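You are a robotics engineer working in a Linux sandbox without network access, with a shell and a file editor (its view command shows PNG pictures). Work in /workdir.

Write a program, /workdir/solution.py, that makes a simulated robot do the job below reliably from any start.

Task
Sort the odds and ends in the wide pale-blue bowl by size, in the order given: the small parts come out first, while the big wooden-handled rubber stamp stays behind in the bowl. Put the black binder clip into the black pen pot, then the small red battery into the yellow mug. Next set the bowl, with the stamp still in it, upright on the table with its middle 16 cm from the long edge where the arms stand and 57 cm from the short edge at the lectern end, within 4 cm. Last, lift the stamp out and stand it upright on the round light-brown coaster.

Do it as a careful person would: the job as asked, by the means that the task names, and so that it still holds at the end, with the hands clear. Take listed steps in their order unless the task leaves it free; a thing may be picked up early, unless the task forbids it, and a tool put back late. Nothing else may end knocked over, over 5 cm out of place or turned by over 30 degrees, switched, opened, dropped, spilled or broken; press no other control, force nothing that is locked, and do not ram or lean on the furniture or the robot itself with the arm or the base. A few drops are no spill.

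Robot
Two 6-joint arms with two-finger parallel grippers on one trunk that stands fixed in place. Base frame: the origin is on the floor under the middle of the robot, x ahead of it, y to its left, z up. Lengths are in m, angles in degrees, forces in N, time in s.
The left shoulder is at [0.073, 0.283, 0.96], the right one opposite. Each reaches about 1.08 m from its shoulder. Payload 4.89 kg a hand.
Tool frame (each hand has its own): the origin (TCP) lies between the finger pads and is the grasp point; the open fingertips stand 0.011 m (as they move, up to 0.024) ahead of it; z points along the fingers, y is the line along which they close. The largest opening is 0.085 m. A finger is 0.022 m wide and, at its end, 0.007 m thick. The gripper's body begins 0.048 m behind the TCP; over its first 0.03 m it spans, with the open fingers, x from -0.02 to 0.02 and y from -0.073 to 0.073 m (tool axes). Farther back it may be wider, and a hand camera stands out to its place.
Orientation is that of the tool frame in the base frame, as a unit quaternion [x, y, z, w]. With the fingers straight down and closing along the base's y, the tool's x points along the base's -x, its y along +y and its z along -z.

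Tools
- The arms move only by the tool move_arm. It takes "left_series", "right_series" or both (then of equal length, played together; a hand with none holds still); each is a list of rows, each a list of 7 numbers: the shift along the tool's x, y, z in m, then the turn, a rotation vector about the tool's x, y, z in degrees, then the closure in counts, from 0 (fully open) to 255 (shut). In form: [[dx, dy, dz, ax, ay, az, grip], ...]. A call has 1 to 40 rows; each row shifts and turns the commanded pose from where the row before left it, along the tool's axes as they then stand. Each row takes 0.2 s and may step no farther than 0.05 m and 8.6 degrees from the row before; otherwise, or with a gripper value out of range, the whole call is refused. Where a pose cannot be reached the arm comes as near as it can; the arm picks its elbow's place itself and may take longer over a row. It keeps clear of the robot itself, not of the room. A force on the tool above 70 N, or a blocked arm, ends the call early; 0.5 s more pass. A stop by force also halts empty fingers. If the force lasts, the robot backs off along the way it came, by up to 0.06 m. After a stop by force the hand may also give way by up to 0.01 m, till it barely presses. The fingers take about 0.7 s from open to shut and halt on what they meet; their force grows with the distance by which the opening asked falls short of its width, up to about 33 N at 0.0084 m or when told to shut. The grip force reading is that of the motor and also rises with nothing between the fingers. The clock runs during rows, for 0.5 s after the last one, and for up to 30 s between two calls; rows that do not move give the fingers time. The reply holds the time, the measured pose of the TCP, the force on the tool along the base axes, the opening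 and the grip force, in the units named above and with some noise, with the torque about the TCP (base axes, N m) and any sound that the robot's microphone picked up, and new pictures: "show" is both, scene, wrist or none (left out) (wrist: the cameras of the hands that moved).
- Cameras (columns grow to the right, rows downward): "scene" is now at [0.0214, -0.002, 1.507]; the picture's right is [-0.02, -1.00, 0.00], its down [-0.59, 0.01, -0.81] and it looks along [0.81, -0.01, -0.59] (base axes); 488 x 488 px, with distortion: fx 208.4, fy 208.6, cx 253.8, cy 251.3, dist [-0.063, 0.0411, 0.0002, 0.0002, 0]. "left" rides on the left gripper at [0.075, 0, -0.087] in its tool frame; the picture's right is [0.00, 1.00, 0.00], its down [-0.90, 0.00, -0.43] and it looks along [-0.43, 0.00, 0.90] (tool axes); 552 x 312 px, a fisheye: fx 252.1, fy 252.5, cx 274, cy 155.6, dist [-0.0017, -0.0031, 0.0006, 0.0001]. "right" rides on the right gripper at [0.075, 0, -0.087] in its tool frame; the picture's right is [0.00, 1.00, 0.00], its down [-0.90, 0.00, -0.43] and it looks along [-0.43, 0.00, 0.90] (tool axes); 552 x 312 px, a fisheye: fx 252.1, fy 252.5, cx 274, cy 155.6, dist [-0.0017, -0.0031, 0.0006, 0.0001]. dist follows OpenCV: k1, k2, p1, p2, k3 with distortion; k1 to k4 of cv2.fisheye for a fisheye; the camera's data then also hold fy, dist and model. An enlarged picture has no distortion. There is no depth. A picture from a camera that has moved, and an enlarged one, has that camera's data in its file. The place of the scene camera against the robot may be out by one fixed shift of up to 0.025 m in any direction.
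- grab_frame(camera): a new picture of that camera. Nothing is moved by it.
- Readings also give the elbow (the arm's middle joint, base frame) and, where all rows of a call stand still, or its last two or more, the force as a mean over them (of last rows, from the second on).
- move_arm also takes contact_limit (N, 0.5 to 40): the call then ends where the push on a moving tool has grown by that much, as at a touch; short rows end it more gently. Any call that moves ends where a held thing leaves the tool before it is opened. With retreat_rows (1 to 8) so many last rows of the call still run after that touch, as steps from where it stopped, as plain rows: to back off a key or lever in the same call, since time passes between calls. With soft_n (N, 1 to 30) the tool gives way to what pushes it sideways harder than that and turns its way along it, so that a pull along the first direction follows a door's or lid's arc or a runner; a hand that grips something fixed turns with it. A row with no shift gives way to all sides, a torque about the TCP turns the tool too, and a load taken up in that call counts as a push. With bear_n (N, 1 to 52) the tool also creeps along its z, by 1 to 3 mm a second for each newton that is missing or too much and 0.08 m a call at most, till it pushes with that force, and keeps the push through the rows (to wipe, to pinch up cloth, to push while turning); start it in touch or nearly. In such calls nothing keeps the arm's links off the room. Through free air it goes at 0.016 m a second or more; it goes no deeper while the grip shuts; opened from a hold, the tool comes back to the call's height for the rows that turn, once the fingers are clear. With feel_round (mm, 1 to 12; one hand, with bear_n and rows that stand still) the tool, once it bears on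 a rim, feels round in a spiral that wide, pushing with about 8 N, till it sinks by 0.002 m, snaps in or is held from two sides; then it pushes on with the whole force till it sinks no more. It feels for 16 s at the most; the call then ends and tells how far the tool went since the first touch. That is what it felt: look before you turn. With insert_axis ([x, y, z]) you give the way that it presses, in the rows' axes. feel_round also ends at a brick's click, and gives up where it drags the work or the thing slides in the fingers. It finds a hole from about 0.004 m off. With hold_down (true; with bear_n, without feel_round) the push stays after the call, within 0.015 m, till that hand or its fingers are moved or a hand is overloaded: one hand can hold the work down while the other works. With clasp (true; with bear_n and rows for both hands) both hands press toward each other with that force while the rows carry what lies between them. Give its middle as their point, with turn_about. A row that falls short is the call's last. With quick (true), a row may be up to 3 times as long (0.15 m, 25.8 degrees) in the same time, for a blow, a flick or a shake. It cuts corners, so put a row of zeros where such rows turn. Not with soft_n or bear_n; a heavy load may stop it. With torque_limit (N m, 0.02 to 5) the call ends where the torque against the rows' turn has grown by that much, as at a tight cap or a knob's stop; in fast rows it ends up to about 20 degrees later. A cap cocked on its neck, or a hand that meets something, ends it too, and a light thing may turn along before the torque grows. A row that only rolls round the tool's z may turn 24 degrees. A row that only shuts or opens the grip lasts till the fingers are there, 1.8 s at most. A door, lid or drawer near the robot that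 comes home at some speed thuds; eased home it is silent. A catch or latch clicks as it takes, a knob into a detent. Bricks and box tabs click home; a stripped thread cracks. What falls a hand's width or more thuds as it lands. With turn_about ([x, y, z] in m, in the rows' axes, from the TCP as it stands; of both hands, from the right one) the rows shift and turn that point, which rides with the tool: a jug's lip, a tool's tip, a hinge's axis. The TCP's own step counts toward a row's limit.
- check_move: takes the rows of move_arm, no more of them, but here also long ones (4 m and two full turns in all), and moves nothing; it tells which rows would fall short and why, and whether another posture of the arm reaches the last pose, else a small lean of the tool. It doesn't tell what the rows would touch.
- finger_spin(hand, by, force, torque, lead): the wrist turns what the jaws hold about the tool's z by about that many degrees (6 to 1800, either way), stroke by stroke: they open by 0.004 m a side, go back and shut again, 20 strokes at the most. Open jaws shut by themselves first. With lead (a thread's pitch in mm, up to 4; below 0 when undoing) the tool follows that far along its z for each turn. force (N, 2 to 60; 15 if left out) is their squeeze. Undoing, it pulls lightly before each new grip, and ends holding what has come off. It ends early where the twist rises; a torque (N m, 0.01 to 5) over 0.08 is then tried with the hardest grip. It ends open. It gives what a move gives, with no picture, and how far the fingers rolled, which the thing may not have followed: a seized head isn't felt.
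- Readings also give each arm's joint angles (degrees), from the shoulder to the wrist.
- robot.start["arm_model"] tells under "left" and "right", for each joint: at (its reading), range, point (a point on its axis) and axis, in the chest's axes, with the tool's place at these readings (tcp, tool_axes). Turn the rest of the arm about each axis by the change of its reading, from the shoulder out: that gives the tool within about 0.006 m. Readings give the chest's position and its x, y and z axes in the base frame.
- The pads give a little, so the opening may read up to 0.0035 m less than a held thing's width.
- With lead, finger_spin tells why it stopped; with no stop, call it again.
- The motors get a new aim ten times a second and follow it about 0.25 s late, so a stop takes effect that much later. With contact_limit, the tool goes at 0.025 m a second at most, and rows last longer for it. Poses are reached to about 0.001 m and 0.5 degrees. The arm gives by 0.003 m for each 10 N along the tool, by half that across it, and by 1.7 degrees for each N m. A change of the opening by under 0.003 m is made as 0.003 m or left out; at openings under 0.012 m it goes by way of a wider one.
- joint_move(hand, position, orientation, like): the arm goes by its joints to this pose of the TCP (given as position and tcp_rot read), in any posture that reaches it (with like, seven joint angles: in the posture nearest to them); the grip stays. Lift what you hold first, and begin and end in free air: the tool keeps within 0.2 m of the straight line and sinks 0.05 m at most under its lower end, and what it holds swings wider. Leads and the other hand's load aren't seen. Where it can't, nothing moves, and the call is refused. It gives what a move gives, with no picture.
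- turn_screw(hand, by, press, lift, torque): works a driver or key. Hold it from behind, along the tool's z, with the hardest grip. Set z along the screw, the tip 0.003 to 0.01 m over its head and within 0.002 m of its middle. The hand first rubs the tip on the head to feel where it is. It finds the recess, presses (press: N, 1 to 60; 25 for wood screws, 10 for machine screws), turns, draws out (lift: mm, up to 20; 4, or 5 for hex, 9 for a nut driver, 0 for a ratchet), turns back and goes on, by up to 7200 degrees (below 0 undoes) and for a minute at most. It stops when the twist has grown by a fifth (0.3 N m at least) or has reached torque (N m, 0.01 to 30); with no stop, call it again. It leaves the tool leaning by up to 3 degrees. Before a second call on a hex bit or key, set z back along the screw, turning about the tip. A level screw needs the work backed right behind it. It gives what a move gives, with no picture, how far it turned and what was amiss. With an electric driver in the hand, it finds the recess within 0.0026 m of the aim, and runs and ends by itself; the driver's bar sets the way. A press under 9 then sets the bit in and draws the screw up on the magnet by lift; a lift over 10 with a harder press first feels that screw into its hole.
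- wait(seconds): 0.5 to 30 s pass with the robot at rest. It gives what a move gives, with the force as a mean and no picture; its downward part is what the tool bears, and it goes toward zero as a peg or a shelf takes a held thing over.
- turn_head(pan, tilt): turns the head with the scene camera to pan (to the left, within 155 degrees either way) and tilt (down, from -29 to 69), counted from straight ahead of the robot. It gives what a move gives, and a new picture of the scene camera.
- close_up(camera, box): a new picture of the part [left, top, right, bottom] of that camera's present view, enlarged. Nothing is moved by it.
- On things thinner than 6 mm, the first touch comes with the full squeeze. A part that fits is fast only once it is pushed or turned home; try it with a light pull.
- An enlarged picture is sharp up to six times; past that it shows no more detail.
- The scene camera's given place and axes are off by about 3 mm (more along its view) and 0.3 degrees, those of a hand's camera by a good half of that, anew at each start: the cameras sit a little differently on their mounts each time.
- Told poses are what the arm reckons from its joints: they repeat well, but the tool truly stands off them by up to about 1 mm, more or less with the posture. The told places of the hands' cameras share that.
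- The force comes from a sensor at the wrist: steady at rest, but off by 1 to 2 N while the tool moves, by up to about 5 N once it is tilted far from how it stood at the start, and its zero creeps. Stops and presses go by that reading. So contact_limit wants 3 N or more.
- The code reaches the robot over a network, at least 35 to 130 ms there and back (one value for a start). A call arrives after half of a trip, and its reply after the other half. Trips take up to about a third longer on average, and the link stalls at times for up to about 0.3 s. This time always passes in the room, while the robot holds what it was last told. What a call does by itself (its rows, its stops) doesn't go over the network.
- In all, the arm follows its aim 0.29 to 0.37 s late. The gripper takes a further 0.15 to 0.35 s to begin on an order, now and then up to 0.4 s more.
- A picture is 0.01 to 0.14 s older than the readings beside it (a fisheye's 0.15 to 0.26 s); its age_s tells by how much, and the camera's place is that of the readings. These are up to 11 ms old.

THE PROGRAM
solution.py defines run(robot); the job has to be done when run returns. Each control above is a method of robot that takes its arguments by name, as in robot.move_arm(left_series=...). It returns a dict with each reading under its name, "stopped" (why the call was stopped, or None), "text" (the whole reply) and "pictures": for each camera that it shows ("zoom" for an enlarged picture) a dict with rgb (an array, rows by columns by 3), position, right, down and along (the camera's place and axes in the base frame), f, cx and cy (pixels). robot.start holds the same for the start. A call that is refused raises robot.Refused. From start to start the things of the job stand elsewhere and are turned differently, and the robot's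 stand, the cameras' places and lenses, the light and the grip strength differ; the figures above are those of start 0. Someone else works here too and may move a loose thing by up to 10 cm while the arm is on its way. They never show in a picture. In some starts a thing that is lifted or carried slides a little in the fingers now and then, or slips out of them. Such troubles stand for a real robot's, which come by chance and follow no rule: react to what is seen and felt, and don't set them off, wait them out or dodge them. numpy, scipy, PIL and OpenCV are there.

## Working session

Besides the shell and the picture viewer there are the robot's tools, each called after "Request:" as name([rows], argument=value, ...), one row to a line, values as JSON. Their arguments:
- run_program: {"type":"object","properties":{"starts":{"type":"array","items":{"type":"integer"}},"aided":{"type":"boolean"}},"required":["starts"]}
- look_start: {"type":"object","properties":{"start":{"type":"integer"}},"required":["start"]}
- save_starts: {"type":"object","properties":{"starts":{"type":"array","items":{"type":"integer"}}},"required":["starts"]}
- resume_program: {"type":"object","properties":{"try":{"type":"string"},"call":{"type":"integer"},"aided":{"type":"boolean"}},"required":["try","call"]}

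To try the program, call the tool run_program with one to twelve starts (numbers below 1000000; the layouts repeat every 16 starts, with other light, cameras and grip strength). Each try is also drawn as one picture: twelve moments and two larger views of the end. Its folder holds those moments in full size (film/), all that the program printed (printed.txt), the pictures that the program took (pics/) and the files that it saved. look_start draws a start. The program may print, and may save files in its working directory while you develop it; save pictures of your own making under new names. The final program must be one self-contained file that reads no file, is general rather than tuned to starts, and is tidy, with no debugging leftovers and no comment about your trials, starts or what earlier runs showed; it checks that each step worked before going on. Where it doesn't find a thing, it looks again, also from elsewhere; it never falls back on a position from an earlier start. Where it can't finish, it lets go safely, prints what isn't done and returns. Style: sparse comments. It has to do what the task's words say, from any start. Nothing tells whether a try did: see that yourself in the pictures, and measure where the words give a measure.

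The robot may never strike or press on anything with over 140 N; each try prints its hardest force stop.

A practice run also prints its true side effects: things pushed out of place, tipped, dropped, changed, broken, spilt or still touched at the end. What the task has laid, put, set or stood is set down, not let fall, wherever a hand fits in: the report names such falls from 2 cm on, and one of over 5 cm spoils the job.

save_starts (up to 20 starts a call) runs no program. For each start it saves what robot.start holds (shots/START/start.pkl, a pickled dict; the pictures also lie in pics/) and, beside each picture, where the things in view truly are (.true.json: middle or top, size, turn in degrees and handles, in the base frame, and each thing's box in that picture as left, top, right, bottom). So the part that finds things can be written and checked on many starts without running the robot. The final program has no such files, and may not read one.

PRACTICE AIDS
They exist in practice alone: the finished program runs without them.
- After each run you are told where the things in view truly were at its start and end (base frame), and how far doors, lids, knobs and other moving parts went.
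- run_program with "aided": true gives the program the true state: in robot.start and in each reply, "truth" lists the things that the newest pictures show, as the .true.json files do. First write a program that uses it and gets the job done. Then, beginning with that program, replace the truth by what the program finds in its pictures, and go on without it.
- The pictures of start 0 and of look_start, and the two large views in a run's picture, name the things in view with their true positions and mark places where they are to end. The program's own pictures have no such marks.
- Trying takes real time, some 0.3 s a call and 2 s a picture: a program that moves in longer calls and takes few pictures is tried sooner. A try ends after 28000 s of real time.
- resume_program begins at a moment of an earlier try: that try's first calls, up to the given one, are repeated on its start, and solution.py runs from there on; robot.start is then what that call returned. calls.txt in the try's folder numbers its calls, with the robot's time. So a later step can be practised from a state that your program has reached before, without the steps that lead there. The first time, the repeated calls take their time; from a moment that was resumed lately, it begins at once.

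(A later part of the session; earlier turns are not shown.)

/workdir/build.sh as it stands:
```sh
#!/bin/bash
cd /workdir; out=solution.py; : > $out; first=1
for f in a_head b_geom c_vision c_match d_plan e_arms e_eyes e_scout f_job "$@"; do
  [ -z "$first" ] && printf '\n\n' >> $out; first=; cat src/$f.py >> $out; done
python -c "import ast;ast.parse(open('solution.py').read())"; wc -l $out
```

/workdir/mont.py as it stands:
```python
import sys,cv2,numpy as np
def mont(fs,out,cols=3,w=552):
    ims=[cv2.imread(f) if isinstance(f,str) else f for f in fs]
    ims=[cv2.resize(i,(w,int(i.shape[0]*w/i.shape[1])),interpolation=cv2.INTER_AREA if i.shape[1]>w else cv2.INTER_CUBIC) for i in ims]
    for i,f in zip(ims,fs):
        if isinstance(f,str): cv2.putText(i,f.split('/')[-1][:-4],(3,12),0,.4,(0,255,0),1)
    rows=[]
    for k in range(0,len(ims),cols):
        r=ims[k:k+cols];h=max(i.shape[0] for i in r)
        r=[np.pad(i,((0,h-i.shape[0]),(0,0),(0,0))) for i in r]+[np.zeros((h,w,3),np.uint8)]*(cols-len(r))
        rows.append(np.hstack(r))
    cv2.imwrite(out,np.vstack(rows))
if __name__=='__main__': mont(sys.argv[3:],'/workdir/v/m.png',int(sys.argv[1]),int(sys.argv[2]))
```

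View /workdir/v/m.png

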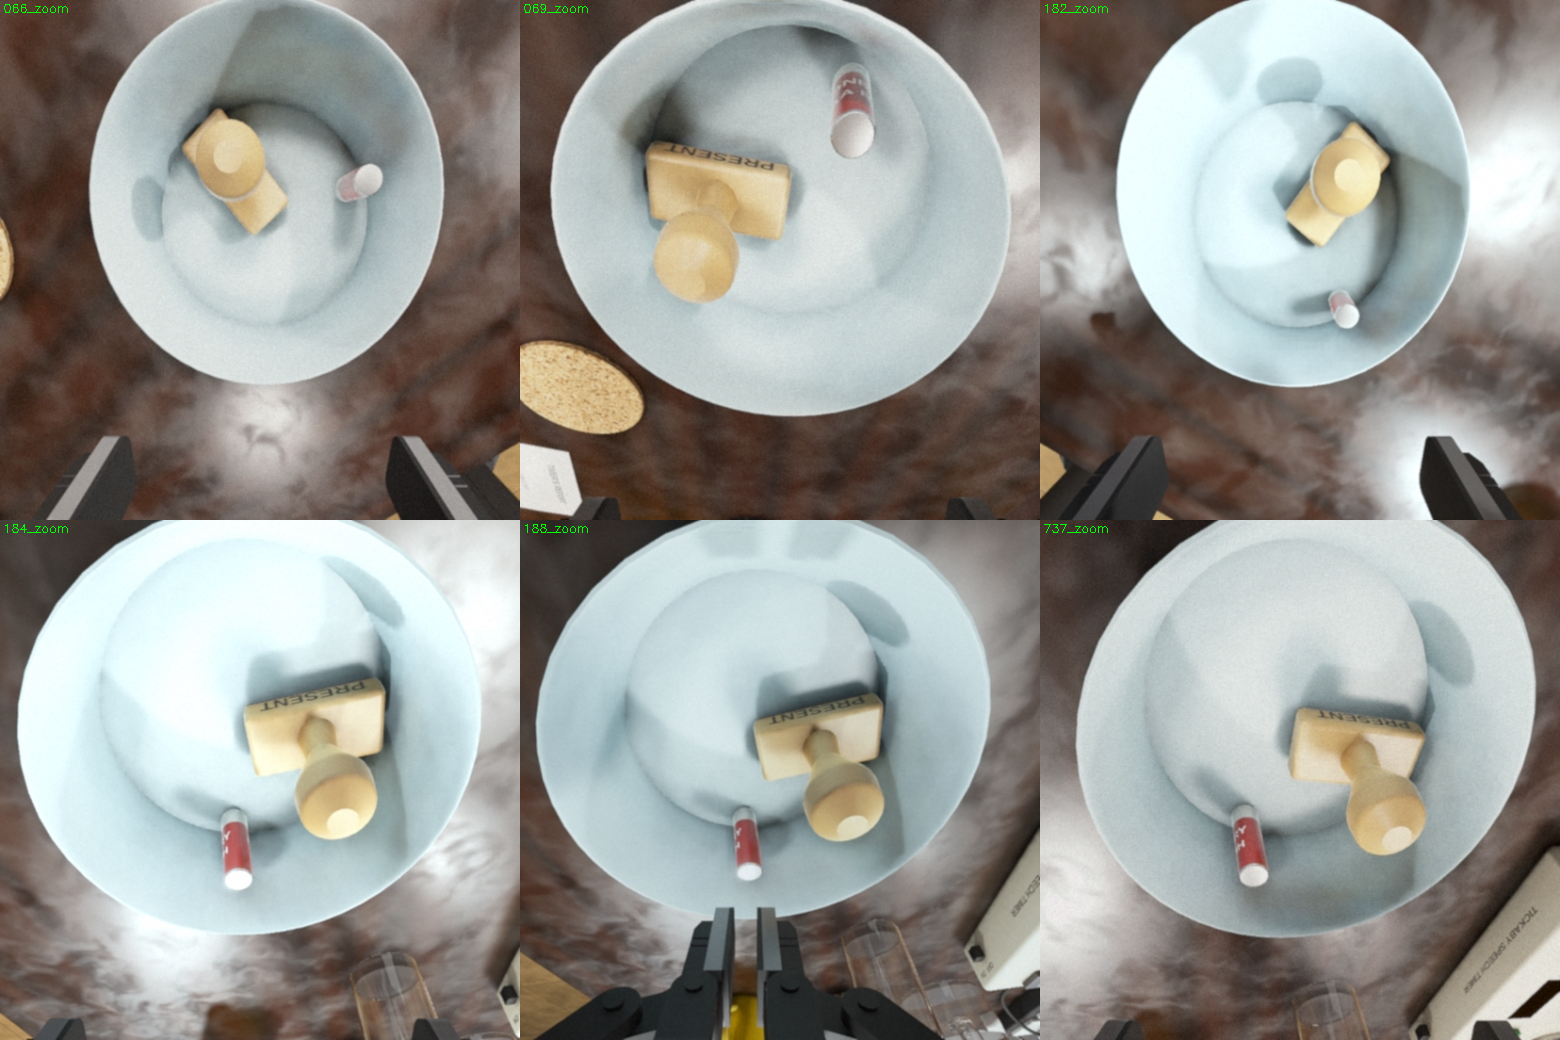

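```bash
cd /workdir && cat src/d_plan.py
```

```text
# ---------------------------------------------------------------- planning

Pinch = namedtuple("Pinch", "width gap give tips z y cost")  # give: how far the fingertips may stay short
Grasp = namedtuple("Grasp", "score hand pose hover gap width")
Aim = namedtuple("Aim", "target poses costs rise")  # without poses, the thing goes into a narrow vessel
Place = namedtuple("Place", "score pose hover")
Touch = namedtuple("Touch", "ways toward lift cost")  # lift: after the fingertips have met the thing or the floor
Nudge = namedtuple("Nudge", "score name press motion lift")
CAMERA_AT = np.array([0.075, 0, -0.087])
CAMERA_BODY = np.array([[0.082, 0, -0.102, 0.028]])
RELEASE, BEST_PLACE = 0.0045, 4
HEADROOM = 0.16  # where nothing is known, what is this high above the table passes over glasses and the like


def without(things, *names):
    return {name: pose for name, pose in things.items() if name not in names}


def apart(a, b):
    return norm((a - b)[..., :2])


def floor_under(things, p):
    floor = np.full(p.shape[:-1], TABLE_Z)
    for name in things.keys() & ROUND.keys():
        floor = np.where(apart(p, things[name].p) < ROUND[name].radius, TABLE_Z + ROUND[name].floor, floor)
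    return floor


def nearer_hand(p):
    return "left" if p[1] > -0.02 else "right"


def reach_cost(hand, poses):
    """Infinite out of reach; otherwise grows near the limits and where the wrist or the camera hangs low."""
    slack, camera = posture(hand, poses).slack, lowest(poses, CAMERA_BODY) - TABLE_Z
    cost = 40 * np.maximum(0.025 - slack, 0) + 25 * np.maximum(HEADROOM + 0.01 - wrist_height(hand, poses), 0)
    return np.where((slack > 0) & (camera > 0.015), cost + 50 * np.maximum(0.06 - camera, 0), np.inf)


def plan_view(hand, now, things, target, distance, balls, unlike=(), reverse=False):
    """A pose from which the hand's camera looks down on the target, from another side than along the unlike sights."""
    tilt, toward, spin, raised = grid([0, 10, 20, 30, 42, 55], range(0, 360, 30), range(0, 360, 20), [2, 12, 24])
    keep = (tilt > 0) | (toward == 0)
    tilt, toward, spin, raised = tilt[keep], toward[keep], spin[keep], raised[keep]
    sight = leaning(tilt, toward)
    R = swing(-Z, sight) @ turn(Z, spin) @ DOWN @ turn(Y, raised)
    rays = target - sight[:, None] * np.arange(0.006, 0.15, 0.008)[:, None]
    blocked = sum(distance_to(name, things[name], rays).min(1) < 0.004 for name in things.keys() & VESSELS)
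    best, least = None, np.inf
    for farther in (0, 0.04, 0.09, 0.16):
        poses = Pose(target - sight * (distance + farther) - R @ CAMERA_AT, R)
        cost = reach_cost(hand, poses) + tilt / 12 + 22 * farther + np.abs(raised - 12) / 40 + 4 * blocked
        cost += np.abs(posture(hand, poses).roll - posture(hand, now).roll) / 250 + angle(R[..., 2], -Z) / 60
        for other in unlike:
            cost += np.maximum(30 - angle(sight, other), 0) / 3
        if reverse:
            cost += 3 * (1 + R[..., 0] @ now.R[:, 0])
        cost += 40 * np.maximum(TABLE_Z + HEADROOM - lowest(poses, balls[::5]), 0)
        order = np.argsort(cost)[:120]
        some = pick_out(poses, order)
        clear = (clearance(some, balls, things) > 0.02) & (lowest(some, balls) > TABLE_Z + 0.11)
        for i in order[clear & np.isfinite(cost[order])][:1]:
            if cost[i] < least:
                best, least = pick_out(poses, i), cost[i]
    return best


def rim_pinches(pose):
    shape, (around,) = ROUND["bowl"], grid(range(0, 360, 10))
    slope = np.degrees(np.arctan2(shape.radius - shape.foot, shape.height))
    z = leaning(np.full_like(around, slope), around)
    rim = heading(around) * (shape.radius + shape.inner) / 2 + shape.height * Z
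    return [Pinch(0.005, 0.025, 0.0085, apply(pose, rim + 0.038 * z), z, heading(around), 0 * around)]


def face_pinches(width, gap, give, y, points, depth, pitches, rolls, costs):
    """Pinches across two faces with the normal y, the fingertips going that deep past each of the points."""
    if abs(y[2]) > 0.75:
        return []
    pitch, roll, i = grid(pitches, rolls, range(len(points)))
    down, i = unit(-Z + y * y[2]), i.astype(int)
    z = turn(y, pitch) @ turn(np.cross(y, down), roll) @ down
    cost = np.abs(pitch) / 60 + np.abs(roll) * (0.015 + width) + costs[i]
    return [Pinch(width, gap, give, points[i] + depth * z, z, np.tile(y, (len(z), 1)), cost)]


def stamp_pinches(pose):
    """By the knob, or, where the stamp has fallen over, by its block too."""
    fallen = pose.R[2, 2] < 0.9
    lean, toward = grid([0, 15, *range(25, 150 if fallen else 70, 8)], range(0, 360, 15))
    z, y = leaning(lean, toward) @ pose.R.T, heading(toward + 90) @ pose.R.T
    found = [Pinch(0.030, 0.05, 0.019, apply(pose, KNOB + 0.024 * z @ pose.R), z, y, 2 * np.abs(y[:, 2]))]
    for axis, width, *spots in BLOCK_FACES if fallen else []:
        points = apply(pose, np.column_stack(grid(*spots)) * MM)
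        found += face_pinches(width, width + 0.016, 0.004, pose.R[:, axis], points, 0.007,
                              range(-63, 64, 7), (-14, 0, 14), np.full(len(points), 0.5))
    return found


def pinches_along(pose, width, y, offsets, depth, roll=16, cost=0.0, play=0.011):
    points = pose.p + offsets[:, None] * MM * pose.R[:, 1]
    return face_pinches(width, width + play, 0.0085, y, points, depth, range(-48, 49, 4), range(-roll, roll + 1, 4),
                        cost + (offsets / 20) ** 2)


def battery_pinches(pose):
    if abs(pose.R[2, 1]) < 0.9:
        return pinches_along(pose, 0.0143, unit(np.cross(pose.R[:, 1], Z)), np.arange(-22, 23, 2), 0.009)
    closings = heading(np.arange(0, 180, 20))
    return [pinch for y in closings for pinch in pinches_along(pose, 0.0143, y, np.zeros(1), 0.009)]


def clip_pinches(pose):
    """By the body's flanks or ends, or across the wire loop."""
    x, _, z = pose.R.T
    found = pinches_along(pose, 0.016, z, np.arange(-8, 1, 2), 0.008)
    for play, cost in ((0.011, 0), (0.005, 3)):
        found += pinches_along(pose, 0.032, x, np.arange(-6, 9, 2), 0.008, 16, cost, play)
        found += pinches_along(pose, 0.0145, x, np.arange(25, 32, 3), 0.006, 4, cost, play)
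    return found


def fingertip_ways(width, point, depth, closings):
    return [way for y in closings for way in face_pinches(width, 0.008, 0.006, y, point[None], depth,
                                                          range(-40, 41, 8), range(-40, 41, 5), np.zeros(1))]


def touches(name, pose, floor):
    """Ways to shift a thing: the stamp by its knob, the battery straddled lest it roll, the clip by a side."""
    if name == "stamp":
        return [Touch(stamp_pinches(pose), None, 0.004, 0)]
    if name == "battery":
        across = unit(np.cross(pose.R[:, 1] + MM * X, Z))
        astride = fingertip_ways(0.008, pose.p, -0.005, [across])
        return [Touch(astride, toward, -0.0012, cost) for toward, cost in ((across, 0), (-across, 0), (None, 5))]
    closings = heading(np.degrees(np.arctan2(pose.R[1, 0], pose.R[0, 0])) + np.array([0, 90]))
    found, balls = [], placed(pose, thing_balls(name))
    for normal in np.vstack([pose.R.T, -pose.R.T]):
        if abs(normal[2]) < 0.5:
            out = unit(normal * [1, 1, 0])
            height = floor + (0.009 if normal @ pose.R[:, 1] > 0.9 else 0.002)  # in front, above the loop
            far = ((balls[:, :3] - pose.p) @ out + balls[:, 3])[balls[:, 2] + balls[:, 3] > height].max() + 0.014
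            spot = on_table(pose.p + far * out, height - TABLE_Z)
            found.append(Touch(fingertip_ways(0.0, spot, 0.0, closings), -out, 0.0015, 100 * (far - 0.025)))
    return found


def pinches(name, pose):
    return {"clip": clip_pinches, "battery": battery_pinches, "bowl": rim_pinches, "stamp": stamp_pinches}[name](pose)


def withdrawn(name, poses, balls):
    """Where the hand stands before it comes to a thing, and after it has left it."""
    z = poses.R[..., 2]
    out = unit(Z - z) if name == "stamp" else -z
    rise = np.maximum(TABLE_Z + 0.105 - lowest(poses, balls), 0.05) / np.maximum(out[..., 2], 0.3)
    return shifted(poses, out * rise[..., None])


def plan_grasps(hand, name, things, ways, count, missed, least_room=-0.002):
    """The best grasps, by their clearance on the way in and by the arm's reach, and unlike those that missed."""
    target, others, grasps = things[name], without(things, name), []
    floor = TABLE_Z if name == "bowl" else floor_under(others, target.p)
    for width, gap, give, tips, z, y, cost in ways:
        balls = hand_balls(gap)
        tips, cost = np.vstack([tips, tips]), np.tile(cost, 2)
        R = frame(np.vstack([z, z]), np.vstack([y, -y]))
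        z = R[..., 2]
        poses = Pose(tips - z * tip_depth(width), R)
        sunk = floor + 0.002 + tip_depth(width) - tip_depth(gap) - lowest(poses, balls)
        back = np.maximum(sunk, 0) / np.maximum(-z[:, 2], 0.1)
        poses = shifted(poses, -z * back[:, None])
        hover = withdrawn(name, poses, balls)
        cost = cost + reach_cost(hand, poses) + reach_cost(hand, hover) + 150 * np.maximum(back - 0.004, 0)
        cost += np.abs(posture(hand, poses).roll) / 500
        for other in missed:
            cost += 2 * (norm(poses.p - other.p) < 0.006) * (angle(z, other.R[:, 2]) < 10)
        ok = np.flatnonzero(np.isfinite(cost) & (back < give) & (z[:, 2] < -0.3))
        wanted = 0.012 if name in ("bowl", "stamp") else 0.007
        room = np.minimum(clearance(pick_out(poses, ok), balls, others), wanted)
        value = room / wanted * 7 - cost[ok]
        order = np.argsort(-value)[:max(150, 3 * count)]
        ok, room = ok[order], room[order]
        for k in (0.1, 0.25, 0.45, 0.7, 1):
            way = shifted(pick_out(poses, ok), k * (hover.p - poses.p)[ok])
            room = np.minimum(room, clearance(way, balls, others))
        if name in SOLID and gap > width:
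            room = np.minimum(room, 10 * clearance(pick_out(poses, ok), balls, {name: target}) - 0.003)
        room = np.minimum(room, wrist_clearance(hand, pick_out(poses, ok), others) - 0.01)
        grasps += [Grasp(r / wanted * 7 - cost[i], hand, pick_out(poses, i), pick_out(hover, i), gap, width)
                   for i, r in zip(ok, room) if r > least_room]
    return sorted(grasps, key=lambda g: -g.score)[:count]


def ease(hand, name, things):
    """Roughly, how well a small thing can be taken where it lies, and how much room it has."""
    pose = things[name]
    ways = [Pinch(*way[:3], *(a[::7] for a in way[3:])) for way in pinches(name, pose)]
    grasps = plan_grasps(hand, name, things, ways, 1, [], -0.02)
    room = clearance(pose, thing_balls(name), without(things, name))
    return max([grasp.score for grasp in grasps] + [-20]) + 100 * min(room, 0.03)


def nudges(name, things, allowed, tried):
    """Ways to shift and turn a thing along clear paths, unlike those that were tried."""
    pose, others = things[name], without(things, name)
    twists = [0] if name == "battery" else range(-40, 41, 20)
    toward, length, twist = grid(range(0, 360, 20), (0.015, 0.03, 0.045), twists)
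    shifts = heading(toward) * length[:, None]

    def motions(k=1.0):
        R = turn(Z, k * twist)
        return Pose(pose.p + k * shifts - R @ pose.p, R)

    def room_along(start, balls, obstacles):
        return np.array([clearance(compose(motions(k), start), balls, obstacles) for k in (0, 0.3, 0.6, 1)])

    room = room_along(pose, thing_balls(name), without(others, "battery") if name == "clip" else others)
    clear = (room.min(0) > min(room[0, 0], 0.002) - 0.002) & (room[-1] > 0.004) & allowed(pose.p + 2 * shifts)
    shifts, twist = shifts[clear], twist[clear]
    options = [Nudge(-np.inf, name, None, motion, 0) for motion in map(Pose, *motions())]
    for hand, touch in itertools.product(SIDE if options else [], touches(name, pose, floor_under(others, pose.p))):
        for press in plan_grasps(hand, name, things, touch.ways, 8, []):
            ends = compose(motions(), press.pose)
            ways = ends.p - press.pose.p
            askew = 0 if touch.toward is None else angle(ways, turn(Z, twist / 2) @ touch.toward) + np.abs(twist) / 2
            free = room_along(press.pose, hand_balls(press.gap), others).min(0)
            value = press.score + 1000 * np.minimum(free - 0.004, 0) - 20 * norm(shifts) - np.abs(twist) / 40
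            value -= touch.cost + reach_cost(hand, ends) + np.maximum(askew - 20, 0) / 5
            value -= 4 * sum(norm(press.pose.p - other.p) < 0.008 for other in tried)
            able = (free > -0.002) & (askew < 45) & (name == "stamp" or np.abs(twist) < 1500 * norm(ways))
            options = [Nudge(v, name, press, old.motion, touch.lift) if v > old.score and ok else old
                       for v, ok, old in zip(value, able, options)]
    return sorted((nudge for nudge in options if nudge.press), key=lambda nudge: -nudge.score)[:80]


def plan_nudge(taker, name, things, options):
    """Of these nudges, the one after which the hand gets at the small thing best."""
    now, best = ease(taker, name, things), None
    for nudge in options:
        gain = ease(taker, name, {**things, nudge.name: compose(nudge.motion, things[nudge.name])}) - now
        if gain > 0.5 and (not best or nudge.score + gain > best.score):
            best = nudge._replace(score=nudge.score + gain)
    return best


def plan_insertion(hand, now, name, held, width, things, vessel):
    """The pose that takes the held thing deepest into a vessel too narrow for the whole hand."""
    shape, at = ROUND[vessel], things[vessel].p
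    balls = with_load(width + RELEASE, name, held)
    load = thing_balls(name)
    lean, toward, yaw = grid([0, 8, 16, 24, 32, 42], range(0, 360, 30), range(0, 360, 20))
    keep = (lean > 0) | (toward == 0)
    R = swing(-Z, leaning(lean[keep], toward[keep])) @ turn(Z, yaw[keep]) @ DOWN
    rough = Pose(at + shape.height * Z - 0.02 * R[..., 2], R)
    R = R[posture(hand, rough).slack > -0.02]
    if not len(R):
        return None
    points = balls[:, :3] @ np.swapaxes(R, 1, 2)
    low = points[:, -len(load):, :2]
    middle = (low.min(1) + low.max(1)) / 2
    tips = R[:, :2, 2] * 0.005
    best = None
    for share in (0, 0.35, 0.7, 1):
        centre = middle + share * (tips - middle)
        outward = norm(points[..., :2] - centre[:, None]) + balls[:, 3] - (shape.inner - 0.003)
        spare = -outward[:, -len(load):].max(1)
        bulge = np.sqrt(np.maximum((balls[:, 3] + 0.003) ** 2 - np.maximum(balls[:, 3] + 0.003 - outward, 0) ** 2, 0))
        height = np.where(outward > 0, shape.height + bulge - points[..., 2], 0).max(1)
        bottom = (points[..., 2] - balls[:, 3]).min(1)
        height = np.maximum(height, shape.floor + 0.003 - bottom)
        poses = Pose(at + np.column_stack([-centre, height]), R)
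        hover = shifted(poses, np.maximum(shape.height + 0.025 - height - bottom, 0)[:, None] * Z)
        fall = compose(poses, held).p[:, 2] - at[2] - shape.floor
        cost = 100 * fall + reach_cost(hand, poses) + reach_cost(hand, hover) + angle(R[..., 2], -Z) / 60
        cost += np.abs(posture(hand, poses).roll - posture(hand, now).roll) / 300 + 600 * np.maximum(0.002 - spare, 0)
        order = np.argsort(cost)[:40]
        some = pick_out(poses, order)
        others = without(things, vessel, name)
        clear = np.minimum(clearance(some, balls, others), wrist_clearance(hand, some, others)) > 0.008
        for i in order[clear & np.isfinite(cost[order]) & (spare[order] > -0.002)][:1]:
            if best is None or -cost[i] > best.score:
                best = Place(-cost[i], pick_out(poses, i), pick_out(hover, i))
    return best


def plan_setting(hand, name, held, gap, things, wanted, costs, rise):
    """The best of the wanted poses (with their costs) for setting the held thing down."""
    poses = compose(wanted, inverse(held))
    hover = shifted(poses, rise * Z)
    cost = costs + reach_cost(hand, poses) + reach_cost(hand, hover)
    order = np.argsort(cost)[:80]
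    order = order[np.isfinite(cost[order])]
    if not len(order):
        return None
    others = without(things, name, *(["coaster"] if name == "stamp" else []), *(["stamp"] if name == "bowl" else []))
    some, balls = pick_out(poses, order), with_load(gap, name, held)
    room = np.minimum(clearance(some, balls, others), clearance(pick_out(hover, order), balls, others))
    room = np.minimum(room, wrist_clearance(hand, some, others) - 0.01)
    above = lowest(some, hand_balls(gap)) > floor_under(without(things, name), wanted.p[order]) + 0.0015
    value = np.where(above & (room > 0.004), BEST_PLACE * np.minimum(room / 0.02, 1) - cost[order], -np.inf)
    i = order[np.argmax(value)]
    return Place(value.max(), pick_out(poses, i), pick_out(hover, i)) if np.isfinite(value.max()) else None


def plan_placing(name, grasp, held, things, aim):
    if aim.poses:
        return plan_setting(grasp.hand, name, held, grasp.gap, things, aim.poses, aim.costs, aim.rise)
    return plan_insertion(grasp.hand, grasp.hover, name, held, grasp.width, things, aim.target)


def within_reach(hand, pose):
    base = np.array([0.06, 0.42 * SIDE[hand], pose.p[2]])
    for _ in range(30):
        if posture(hand, pose).slack > 0.003:
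            break
        pose = shifted(pose, 0.005 * unit(base - pose.p))
    return pose


def plan_route(hand, start, goal, balls, things, heights, margin=0.015):
    """Corners of a way up, across and down, at the first of these heights that is clear."""
    best = None
    ends = min(clearance(start, balls, things), clearance(goal, balls, things))
    for height in heights:
        for swerve in (0, 0.06, -0.06, 0.12, -0.12):
            corners = [start, goal]
            if swerve:
                half = pick_out(between(hand, start, goal, [0.5]), 0)
                corners.insert(1, shifted(half, swerve * unit(np.cross(Z, goal.p - start.p))))
            raised = [shifted(c, max(TABLE_Z + height - lowest(c, balls), 0) * Z) for c in corners]
            sag = max(TABLE_Z + height - lowest(route(hand, raised, 0.05, 15), balls).min(), 0)
            corners = [start, *(within_reach(hand, shifted(c, sag * Z)) for c in raised), goal]
            way = route(hand, corners, 0.012, 6)
            room = min(clearance(way, balls, things).min(), wrist_clearance(hand, way, things).min(),
                       lowest(way, balls).min() - TABLE_Z + 0.01)
            if posture(hand, way).slack.min() < -0.004:
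                room -= 0.1
            if room > min(margin, ends - 0.002):
                return corners
            if best is None or room > best[0]:
                best = room, corners
    return best[1]
```

```bash
cd /workdir && cat src/dev_resume.py src/dev_log.py src/dev_drop.py src/dev_fault.py data.py; P=runs/034_start138/pics; ls $P/*_zoom.png | wc -l; python mont.py 10 160 $(ls $P/*_zoom.png | sed -n 6,105p)
```

```text
_init3 = Job.__init__
def _init4(self, robot):
    robot.start = dict(robot.start, pictures={h: robot.grab_frame(camera=h)['pictures'][h] for h in SIDE})
    _init3(self, robot)
Job.__init__ = _init4
def _work(self):
    s, arms = self.scout, self.arms
    s.table = Pose(on_table((0.579, 0.835)), UPRIGHT); s.unseen = set(); self.spare = on_table((0.85, 0.05))
    for n, xy in dict(bowl=(0.744, 0.261), pot=(0.92, 0.419), mug=(0.634, -0.315), coaster=(1.021, 0.105), glass=(0.71, 0.48)).items():
        self.things[n] = Pose(on_table(xy), UPRIGHT)
    self.things['stamp'] = Pose(on_table((0.775, 0.256), 0.004), UPRIGHT)
    self.finished |= {'clip', 'battery', 'bowl'}
    at = shifted(arms.pose('left'), -0.078 * Z)
    self.grasp = grasp = Grasp(5, 'left', at, withdrawn('stamp', at, hand_balls(0.05)), 0.05, 0.03)
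    arms.grip['left'] = SHUT; arms.load['left'] = Load('stamp', compose(inverse(at), self.things['stamp']), arms.gap('left'))
    try: self.deliver('stamp', self.aim('stamp', 'coaster'), grasp)
    except Lost as lost: self.fell(*lost.args)
    self.back_off(); self.finished.add('stamp')
    self.see_to('stamp'); self.see_to('bowl')
Job.work = _work
import pickle as _pickle, time as _time, builtins as _b
_out = []
def _log(*a):
    if not _out: _out.append(open('out.txt', 'w'))
    _b.print(*a, file=_out[0], flush=True)
def _r(v, k=1e3, n=1): return np.round(np.asarray(v, float) * k, n).tolist()
class _Spy:
    def __init__(self, robot):
        self._r = robot; self.Refused = robot.Refused; self.start = robot.start; self._n = 0; self.tag = ''; self.t = 0
        self._f = open('log.pkl', 'wb'); self.truth = {}; self.job = None; self._keep('start', {}, robot.start)
    def _keep(self, name, kw, r):
        short = {'binder clip':'clip','pen pot':'pot','rechargeable cell':'battery','rinsing bowl':'bowl','rubber stamp':'stamp','water glass':'glass','meeting table':'table'}
        self.t = r.get('t', self.t)
        for t in r.get('truth') or []:
            n = short.get(t['name'], t['name'])
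            if 'centre' in t and n in self.truth and np.linalg.norm(np.subtract(self.truth[n]['centre'], t['centre'])) > .003:
                _log('   ~ truth', n, self.truth[n]['centre'], '->', t['centre'], t.get('yaw'), t.get('tilt'), 'call', self._n)
            self.truth[n] = t
        if r.get('stopped'): _log('   ~ stopped', self._n, r['stopped'][:110])
        for l in r.get('text', '').split('\n'):
            if 'sound' in l or 'heard' in l or 'out of reach' in l: _log('   ~', self._n, l[:160])
        _pickle.dump(dict(n=self._n, call=name, kw=kw, tag=self.tag, reply={k: v for k, v in r.items() if k != 'pictures'},
                          pics={c: {k: v for k, v in p.items() if k != 'rgb'} | {'png': cv2.imencode('.png', p['rgb'])[1]} for c, p in (r.get('pictures') or {}).items()},
                          truth=dict(self.truth), things={k: tuple(v) for k, v in self.job.things.items()} if self.job else {},
                          error=dict(self.job.scout.eyes.error) if self.job else {}), self._f); self._f.flush()
    def __getattr__(self, name):
        def call(**kw):
            r = getattr(self._r, name)(**kw); self._n += 1; self._keep(name, kw, r); return r
        return call
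_spy = []
def _err(name, pose):
    t = _spy[0].truth.get(name)
    if not t: return ''
    if name == 'table': return 'rel top %s yaw %.1f' % (_r((pose.p - t['top'])[:2]), np.degrees(np.arctan2(pose.R[1, 0], pose.R[0, 0])))
    c = np.array(t['centre']); p = apply(pose, np.array([{'clip': [0, .0145, 0], 'stamp': [0, 0, .0385]}.get(name, [0, 0, 0.])]))[0]
    if name == 'mug': c = c - .0185 * heading(t['yaw'])
    return 'err %s' % _r((p - c)[:3 if name in SOLID else 2])
_credible = credible
def credible(name, fit, share=1.0):
    ok = _credible(name, fit, share)
    line = (name, 'none') if fit is None else (name, 'ok ' if ok else 'NO ', '%.2f %.2f' % fit[1:], _r(fit.pose.p, 1, 3), 'tilt %.0f' % angle(fit.pose.R[:, 2], Z) if name in SOLID else '', _err(name, fit.pose))
    if line != getattr(credible, 'last', None): _log('      ', _spy[0]._n, *line)
    credible.last = line
    return ok
def _wrap(cls, name, show=lambda r: ''):
    f = getattr(cls, name)
    def g(self, *a, **k):
        text = name + ' ' + ' '.join(x for x in a if isinstance(x, str)); old = _spy[0].tag; _spy[0].tag = text
        _log('%5.1f #%d' % (_spy[0].t, _spy[0]._n), text); t0 = _time.process_time()
        try: r = f(self, *a, **k)
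        except Exception as e:
            _log('   !!', text, type(e).__name__, e if isinstance(e, Stuck) else ''); raise
        finally: _spy[0].tag = old
        s = show(r) if show(r) else ''
        if s: _log('    ->', text, s, 'cpu %.1f' % (_time.process_time() - t0))
        return r
    setattr(cls, name, g)
for _n in ('find_table', 'find_round', 'look_into_bowl', 'look_into', 'look_at', 'survey'): _wrap(Scout, _n)
for _n in ('take', 'push', 'move_aside', 'deliver', 'back_off', 'look_ahead', 'fell'): _wrap(Job, _n)
for _n in ('unmoved', 'insert', 'set_down'): _wrap(Job, _n, lambda r: '' if r else 'FALSE')
_choose = Job.choose
def _choose2(self, name, aim, things):
    t0 = _time.process_time(); s, g = _choose(self, name, aim, things)
    if things is self.things: _log('    -> choose', name, aim.target, 'NONE' if g is None else '%s score %.1f/%.1f at %s z %s w %.3f' % (g.hand, g.score, s, _r(g.pose.p, 1, 3), _r(g.pose.R[:, 2], 1, 2), g.width), 'cpu %.1f' % (_time.process_time() - t0))
    return s, g
Job.choose = _choose2
_free = Job.way_to_free
def _free2(self, name, grasp):
    t0 = _time.process_time(); d = _free(self, name, grasp)
    if d: _log('    -> choose drag', d.name, d.press.hand, 'score %.1f/%.1f' % (d.press.score, d.score), 'z', _r(d.press.pose.R[:, 2], 1, 2), 'by', _r(compose(d.motion, self.things[d.name]).p - self.things[d.name].p), 'twist %.0f' % np.degrees(np.arctan2(d.motion.R[1, 0], d.motion.R[0, 0])), 'lift', d.lift, 'cpu %.1f' % (_time.process_time() - t0))
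    return d
Job.way_to_free = _free2
_cal = Eyes.calibrate
def _calibrate(self, hand, *a):
    _cal(self, hand, *a); _log('    calibrated', hand, None if self.error[hand] is None else _r(self.error[hand]))
Eyes.calibrate = _calibrate
_shut = Arms.shut
def _shut2(self, hand, width):
    _shut(self, hand, width); _log('    shut', self.gap(hand))
Arms.shut = _shut2
_init = Job.__init__
def _init2(self, robot):
    _init(self, robot); robot.job = self
Job.__init__ = _init2
_run = run
def run(robot):
    _spy[:] = [_Spy(robot)]; _out.clear(); t0 = _time.process_time()
    try: _run(_spy[0])
    finally: _log('end t', _spy[0].t, 'calls', _spy[0]._n, 'cpu %.0f' % (_time.process_time() - t0))

_lal = Scout.look_at_load
def _lal2(self, hand):
    a = self.arms.load[hand].held; _lal(self, hand); _log('    -> sag', _r(norm(a.p - self.arms.load[hand].held.p)))
Scout.look_at_load = _lal2
_SALT = 1; _OVER = 'bowl'
_fault = {}
_deliver = Job.deliver
def _deliver2(self, name, aim, grasp):
    rng = _fault['rng']; hand = grasp.hand; arms = self.arms
    if name in _fault['drops'] and aim.target == TARGET[name]:
        _fault['drops'].remove(name); load = arms.load[hand]
        over = _OVER if _OVER != 'target' else TARGET[name]
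        r = .06 * np.sqrt(rng.uniform()) if over == 'bowl' else rng.uniform(.045, .07)
        for _ in range(30):
            spot = on_table(self.things[over].p + heading(rng.uniform(0, 360)) * r, .125 if over == 'bowl' else .15)
            goal = Pose(spot, turn(Z, rng.uniform(-90, 90)) @ DOWN)
            if posture(hand, goal).slack > .005: break
        self.scout.go(hand, goal, (0.11, .17))
        _log('   FAULT drop', name, _r(spot))
        arms.state = arms.robot.move_arm(**{hand + '_series': [[0] * 6 + [int(SHUT * (1 - (load.gap + .012) / WIDE_OPEN))]] * 4}); arms.load[hand] = None
        raise Lost(name, compose(arms.pose(hand), load.held))
    return _deliver(self, name, aim, grasp)
Job.deliver = _deliver2
def _work(self):
    seed = int(abs(self.arms.robot.start['pictures']['scene']['position'][0]) * 1e5 + self.arms.robot.start['pictures']['scene']['f'] * 10) + _SALT
    _fault.update(rng=np.random.default_rng(seed), drops=['clip', 'clip', 'battery', 'battery'])
    self.scout.survey(); self.see_to('clip'); self.see_to('battery')
Job.work = _work
TRIES = 11
_DROPS = ['clip', 'battery', 'bowl', 'stamp']; _SHIFTS = []; _SALT = 5
_fault = {}
_send = Arms.send
def _send2(self, hand, rows, **options):
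    load = self.load[hand]; rng = _fault['rng']
    if load and load.name in _fault['drops'] and _spy[0].tag.startswith('deliver') and not options and len(rows) > 6:
        k = int(rng.integers(3, len(rows) - 2)); _fault['drops'].remove(load.name)
        wide = int(SHUT * (1 - (load.gap + (0.03 if load.name == 'bowl' else 0.012)) / WIDE_OPEN))
        _log('   FAULT drop', load.name, k, len(rows))
        self.state = self.robot.move_arm(**{hand + '_series': rows[:k - 2] + [r[:6] + [wide] for r in rows[k - 2:k + 1]] + [[0] * 6 + [wide]] * 2})
        self.load[hand] = None
        raise Lost(load.name, compose(self.pose(hand), load.held))
    return _send(self, hand, rows, **options)
Arms.send = _send2
_plan = Job.plan
def _plan2(self, name, target):
    for n in (name, target):
        if n in _fault['shifts'] and (n == target or _fault['rng'].uniform() < 2):
            _fault['shifts'].remove(n); rng = _fault['rng']
            by = heading(rng.uniform(0, 360)) * (rng.uniform(.03, .1) if n in ROUND else rng.uniform(.005, .03))
            n = n if n in ROUND or rng.uniform() < .5 or not self.scout.is_in(n, 'bowl') else 'bowl'; by = by * (3 if n == 'bowl' and name != 'bowl' else 1)
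            _log('   FAULT shift', n, _r(by)); self.scout.put(n, shifted(self.things[n], by)); break
    return _plan(self, name, target)
Job.plan = _plan2
_run2 = run
def run(robot):
    seed = int(abs(robot.start['pictures']['scene']['position'][0]) * 1e5 + robot.start['pictures']['scene']['f'] * 10) + _SALT
    _fault.update(rng=np.random.default_rng(seed), drops=list(_DROPS), shifts=list(_SHIFTS))
    _run2(robot)
import pickle,glob,cv2,numpy as np
def load(run):
    out=[]
    with open(f'{run}/log.pkl','rb') as f:
        while True:
            try: out.append(pickle.load(f))
            except EOFError: break
    return out
def pic(rec,c=None):
    p=dict(rec['pics'][c] if c else list(rec['pics'].values())[0]); p['rgb']=cv2.imdecode(p.pop('png'),1); return p
RUNS=sorted(glob.glob('/workdir/runs/00[678]_start*'),key=lambda r:int(r.split('start')[1]))
def tagged(L,tag): return [r for r in L[1:] if r['pics'] and r['tag']==tag and r['call'] in('close_up','grab_frame','turn_head')]
117
```

View /workdir/v/m.png

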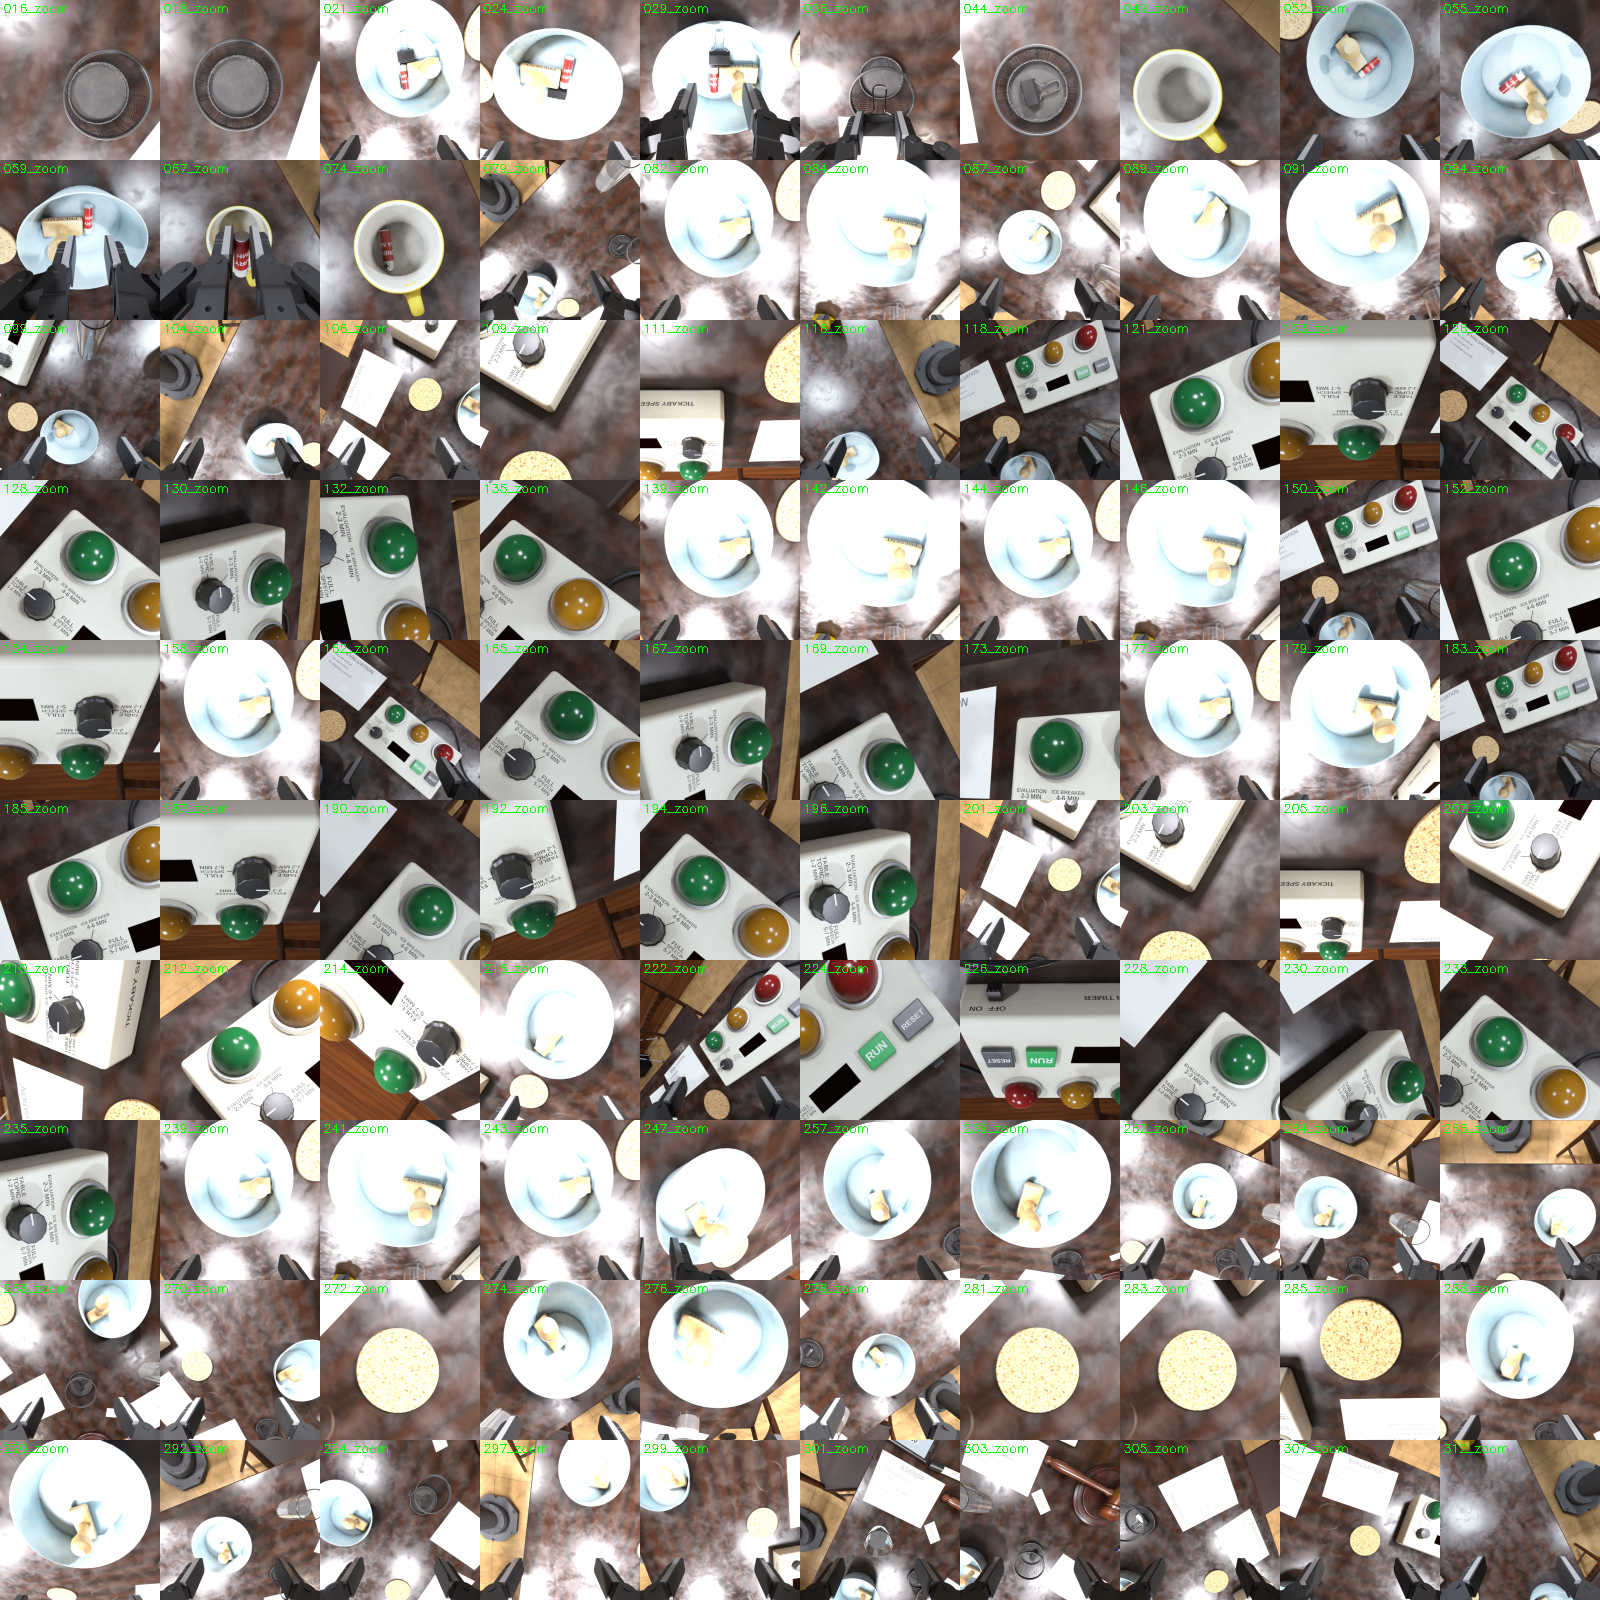

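```bash
cd /workdir; P=runs/034_start147/pics; Q=runs/034_start139/pics; python mont.py 10 160 $(ls $P/*_zoom.png | sed -n 6,65p) $(ls $Q/*_zoom.png | sed -n 6,45p)
```

```text
(no output)
```

View /workdir/v/m.png

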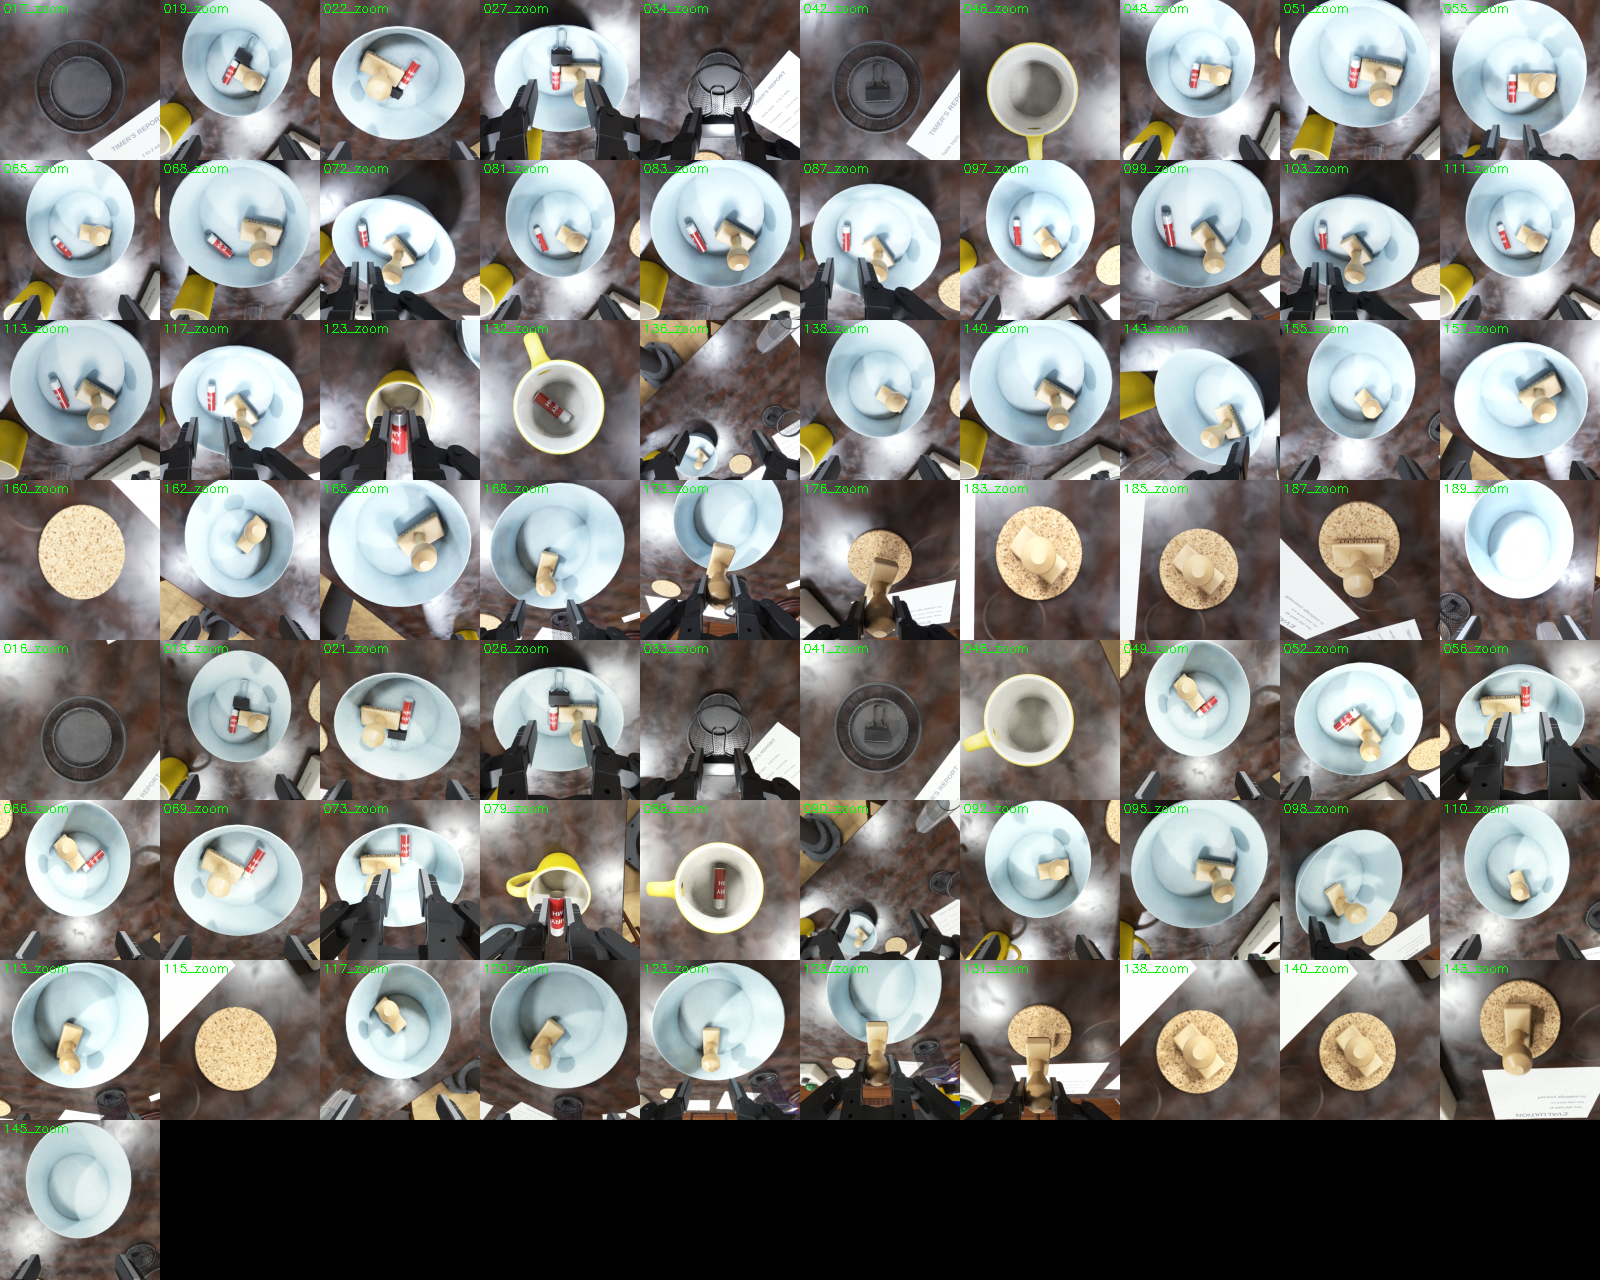

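```bash
cd /workdir && ./build.sh dev_log && ls shots | wc -l && df -h . | tail -1 && nproc
```

```text
1810 solution.py
16
/dev/vda        252G  8.6G   73G  11% /
2
```

Request:
run_program(starts=[138], aided=true)

```text
start 138: the program ran to its end; ended at 972 s after 372 calls; force stops 0; side effects: none; picture: runs/035_start138/film.png
truly, at the start (base frame, m): binder clip middle [0.8, 0.088, 0.762], turned -1.0 degrees; pen pot middle [0.871, 0.413, 0.799], turned -19.0 degrees; rechargeable cell middle [0.791, 0.034, 0.761], turned 0.0 degrees; mug middle [0.654, -0.33, 0.797], turned 77.0 degrees; rinsing bowl middle [0.8, 0.05, 0.783], turned 0.0 degrees; meeting table top [0.89, -0.192, 0.75], turned 0.0 degrees; rubber stamp middle [0.831, 0.045, 0.792], turned 0.0 degrees; coaster middle [0.966, 0.086, 0.753], turned 0.0 degrees; water glass middle [0.66, 0.48, 0.81], turned 0.0 degrees; tall glass middle [0.88, -0.2, 0.825], turned 0.0 degrees
truly, at the end (base frame, m): binder clip middle [0.868, 0.42, 0.762], turned 25.0 degrees; pen pot middle [0.871, 0.413, 0.799], turned -19.0 degrees; rechargeable cell middle [0.651, -0.349, 0.764], turned -33.0 degrees; mug middle [0.654, -0.33, 0.797], turned 77.0 degrees; rinsing bowl middle [0.696, 0.257, 0.783], turned -4.0 degrees; meeting table top [0.89, -0.192, 0.75], turned 0.0 degrees; rubber stamp middle [0.966, 0.085, 0.794], turned 0.0 degrees; coaster middle [0.966, 0.086, 0.753], turned 0.0 degrees; water glass middle [0.66, 0.48, 0.81], turned 0.0 degrees; agenda middle [0.66, 0.632, 0.75], its own corners [[0.562, 0.549, 0.751], [0.771, 0.567, 0.75], [0.758, 0.715, 0.75], [0.549, 0.697, 0.75]], 100% lying open
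truly, parts that move: phone stopwatch key slides from 0 (shut) to 1 (open) mm: -0 at the start, -0 to -0 on the way, -0 at the end; speech length dial turns from 0 (shut) to 180 (open) degrees: 0 at the start, 0 to 0 on the way, 0 at the end; start and stop key slides from 0 (shut) to 2 (open) mm: -0 at the start, -0 to -0 on the way, -0 at the end; timer power switch slides from 0 (shut) to 12 (open) mm: 0 at the start, 0 to 0 on the way, 0 at the end; reset key slides from 0 (shut) to 2 (open) mm: -0 at the start, -0 to -0 on the way, -0 at the end; orange microphone switch slides from 0 (shut) to 10 (open) mm: -0 at the start, -0 to -0 on the way, -0 at the end
All done.
```

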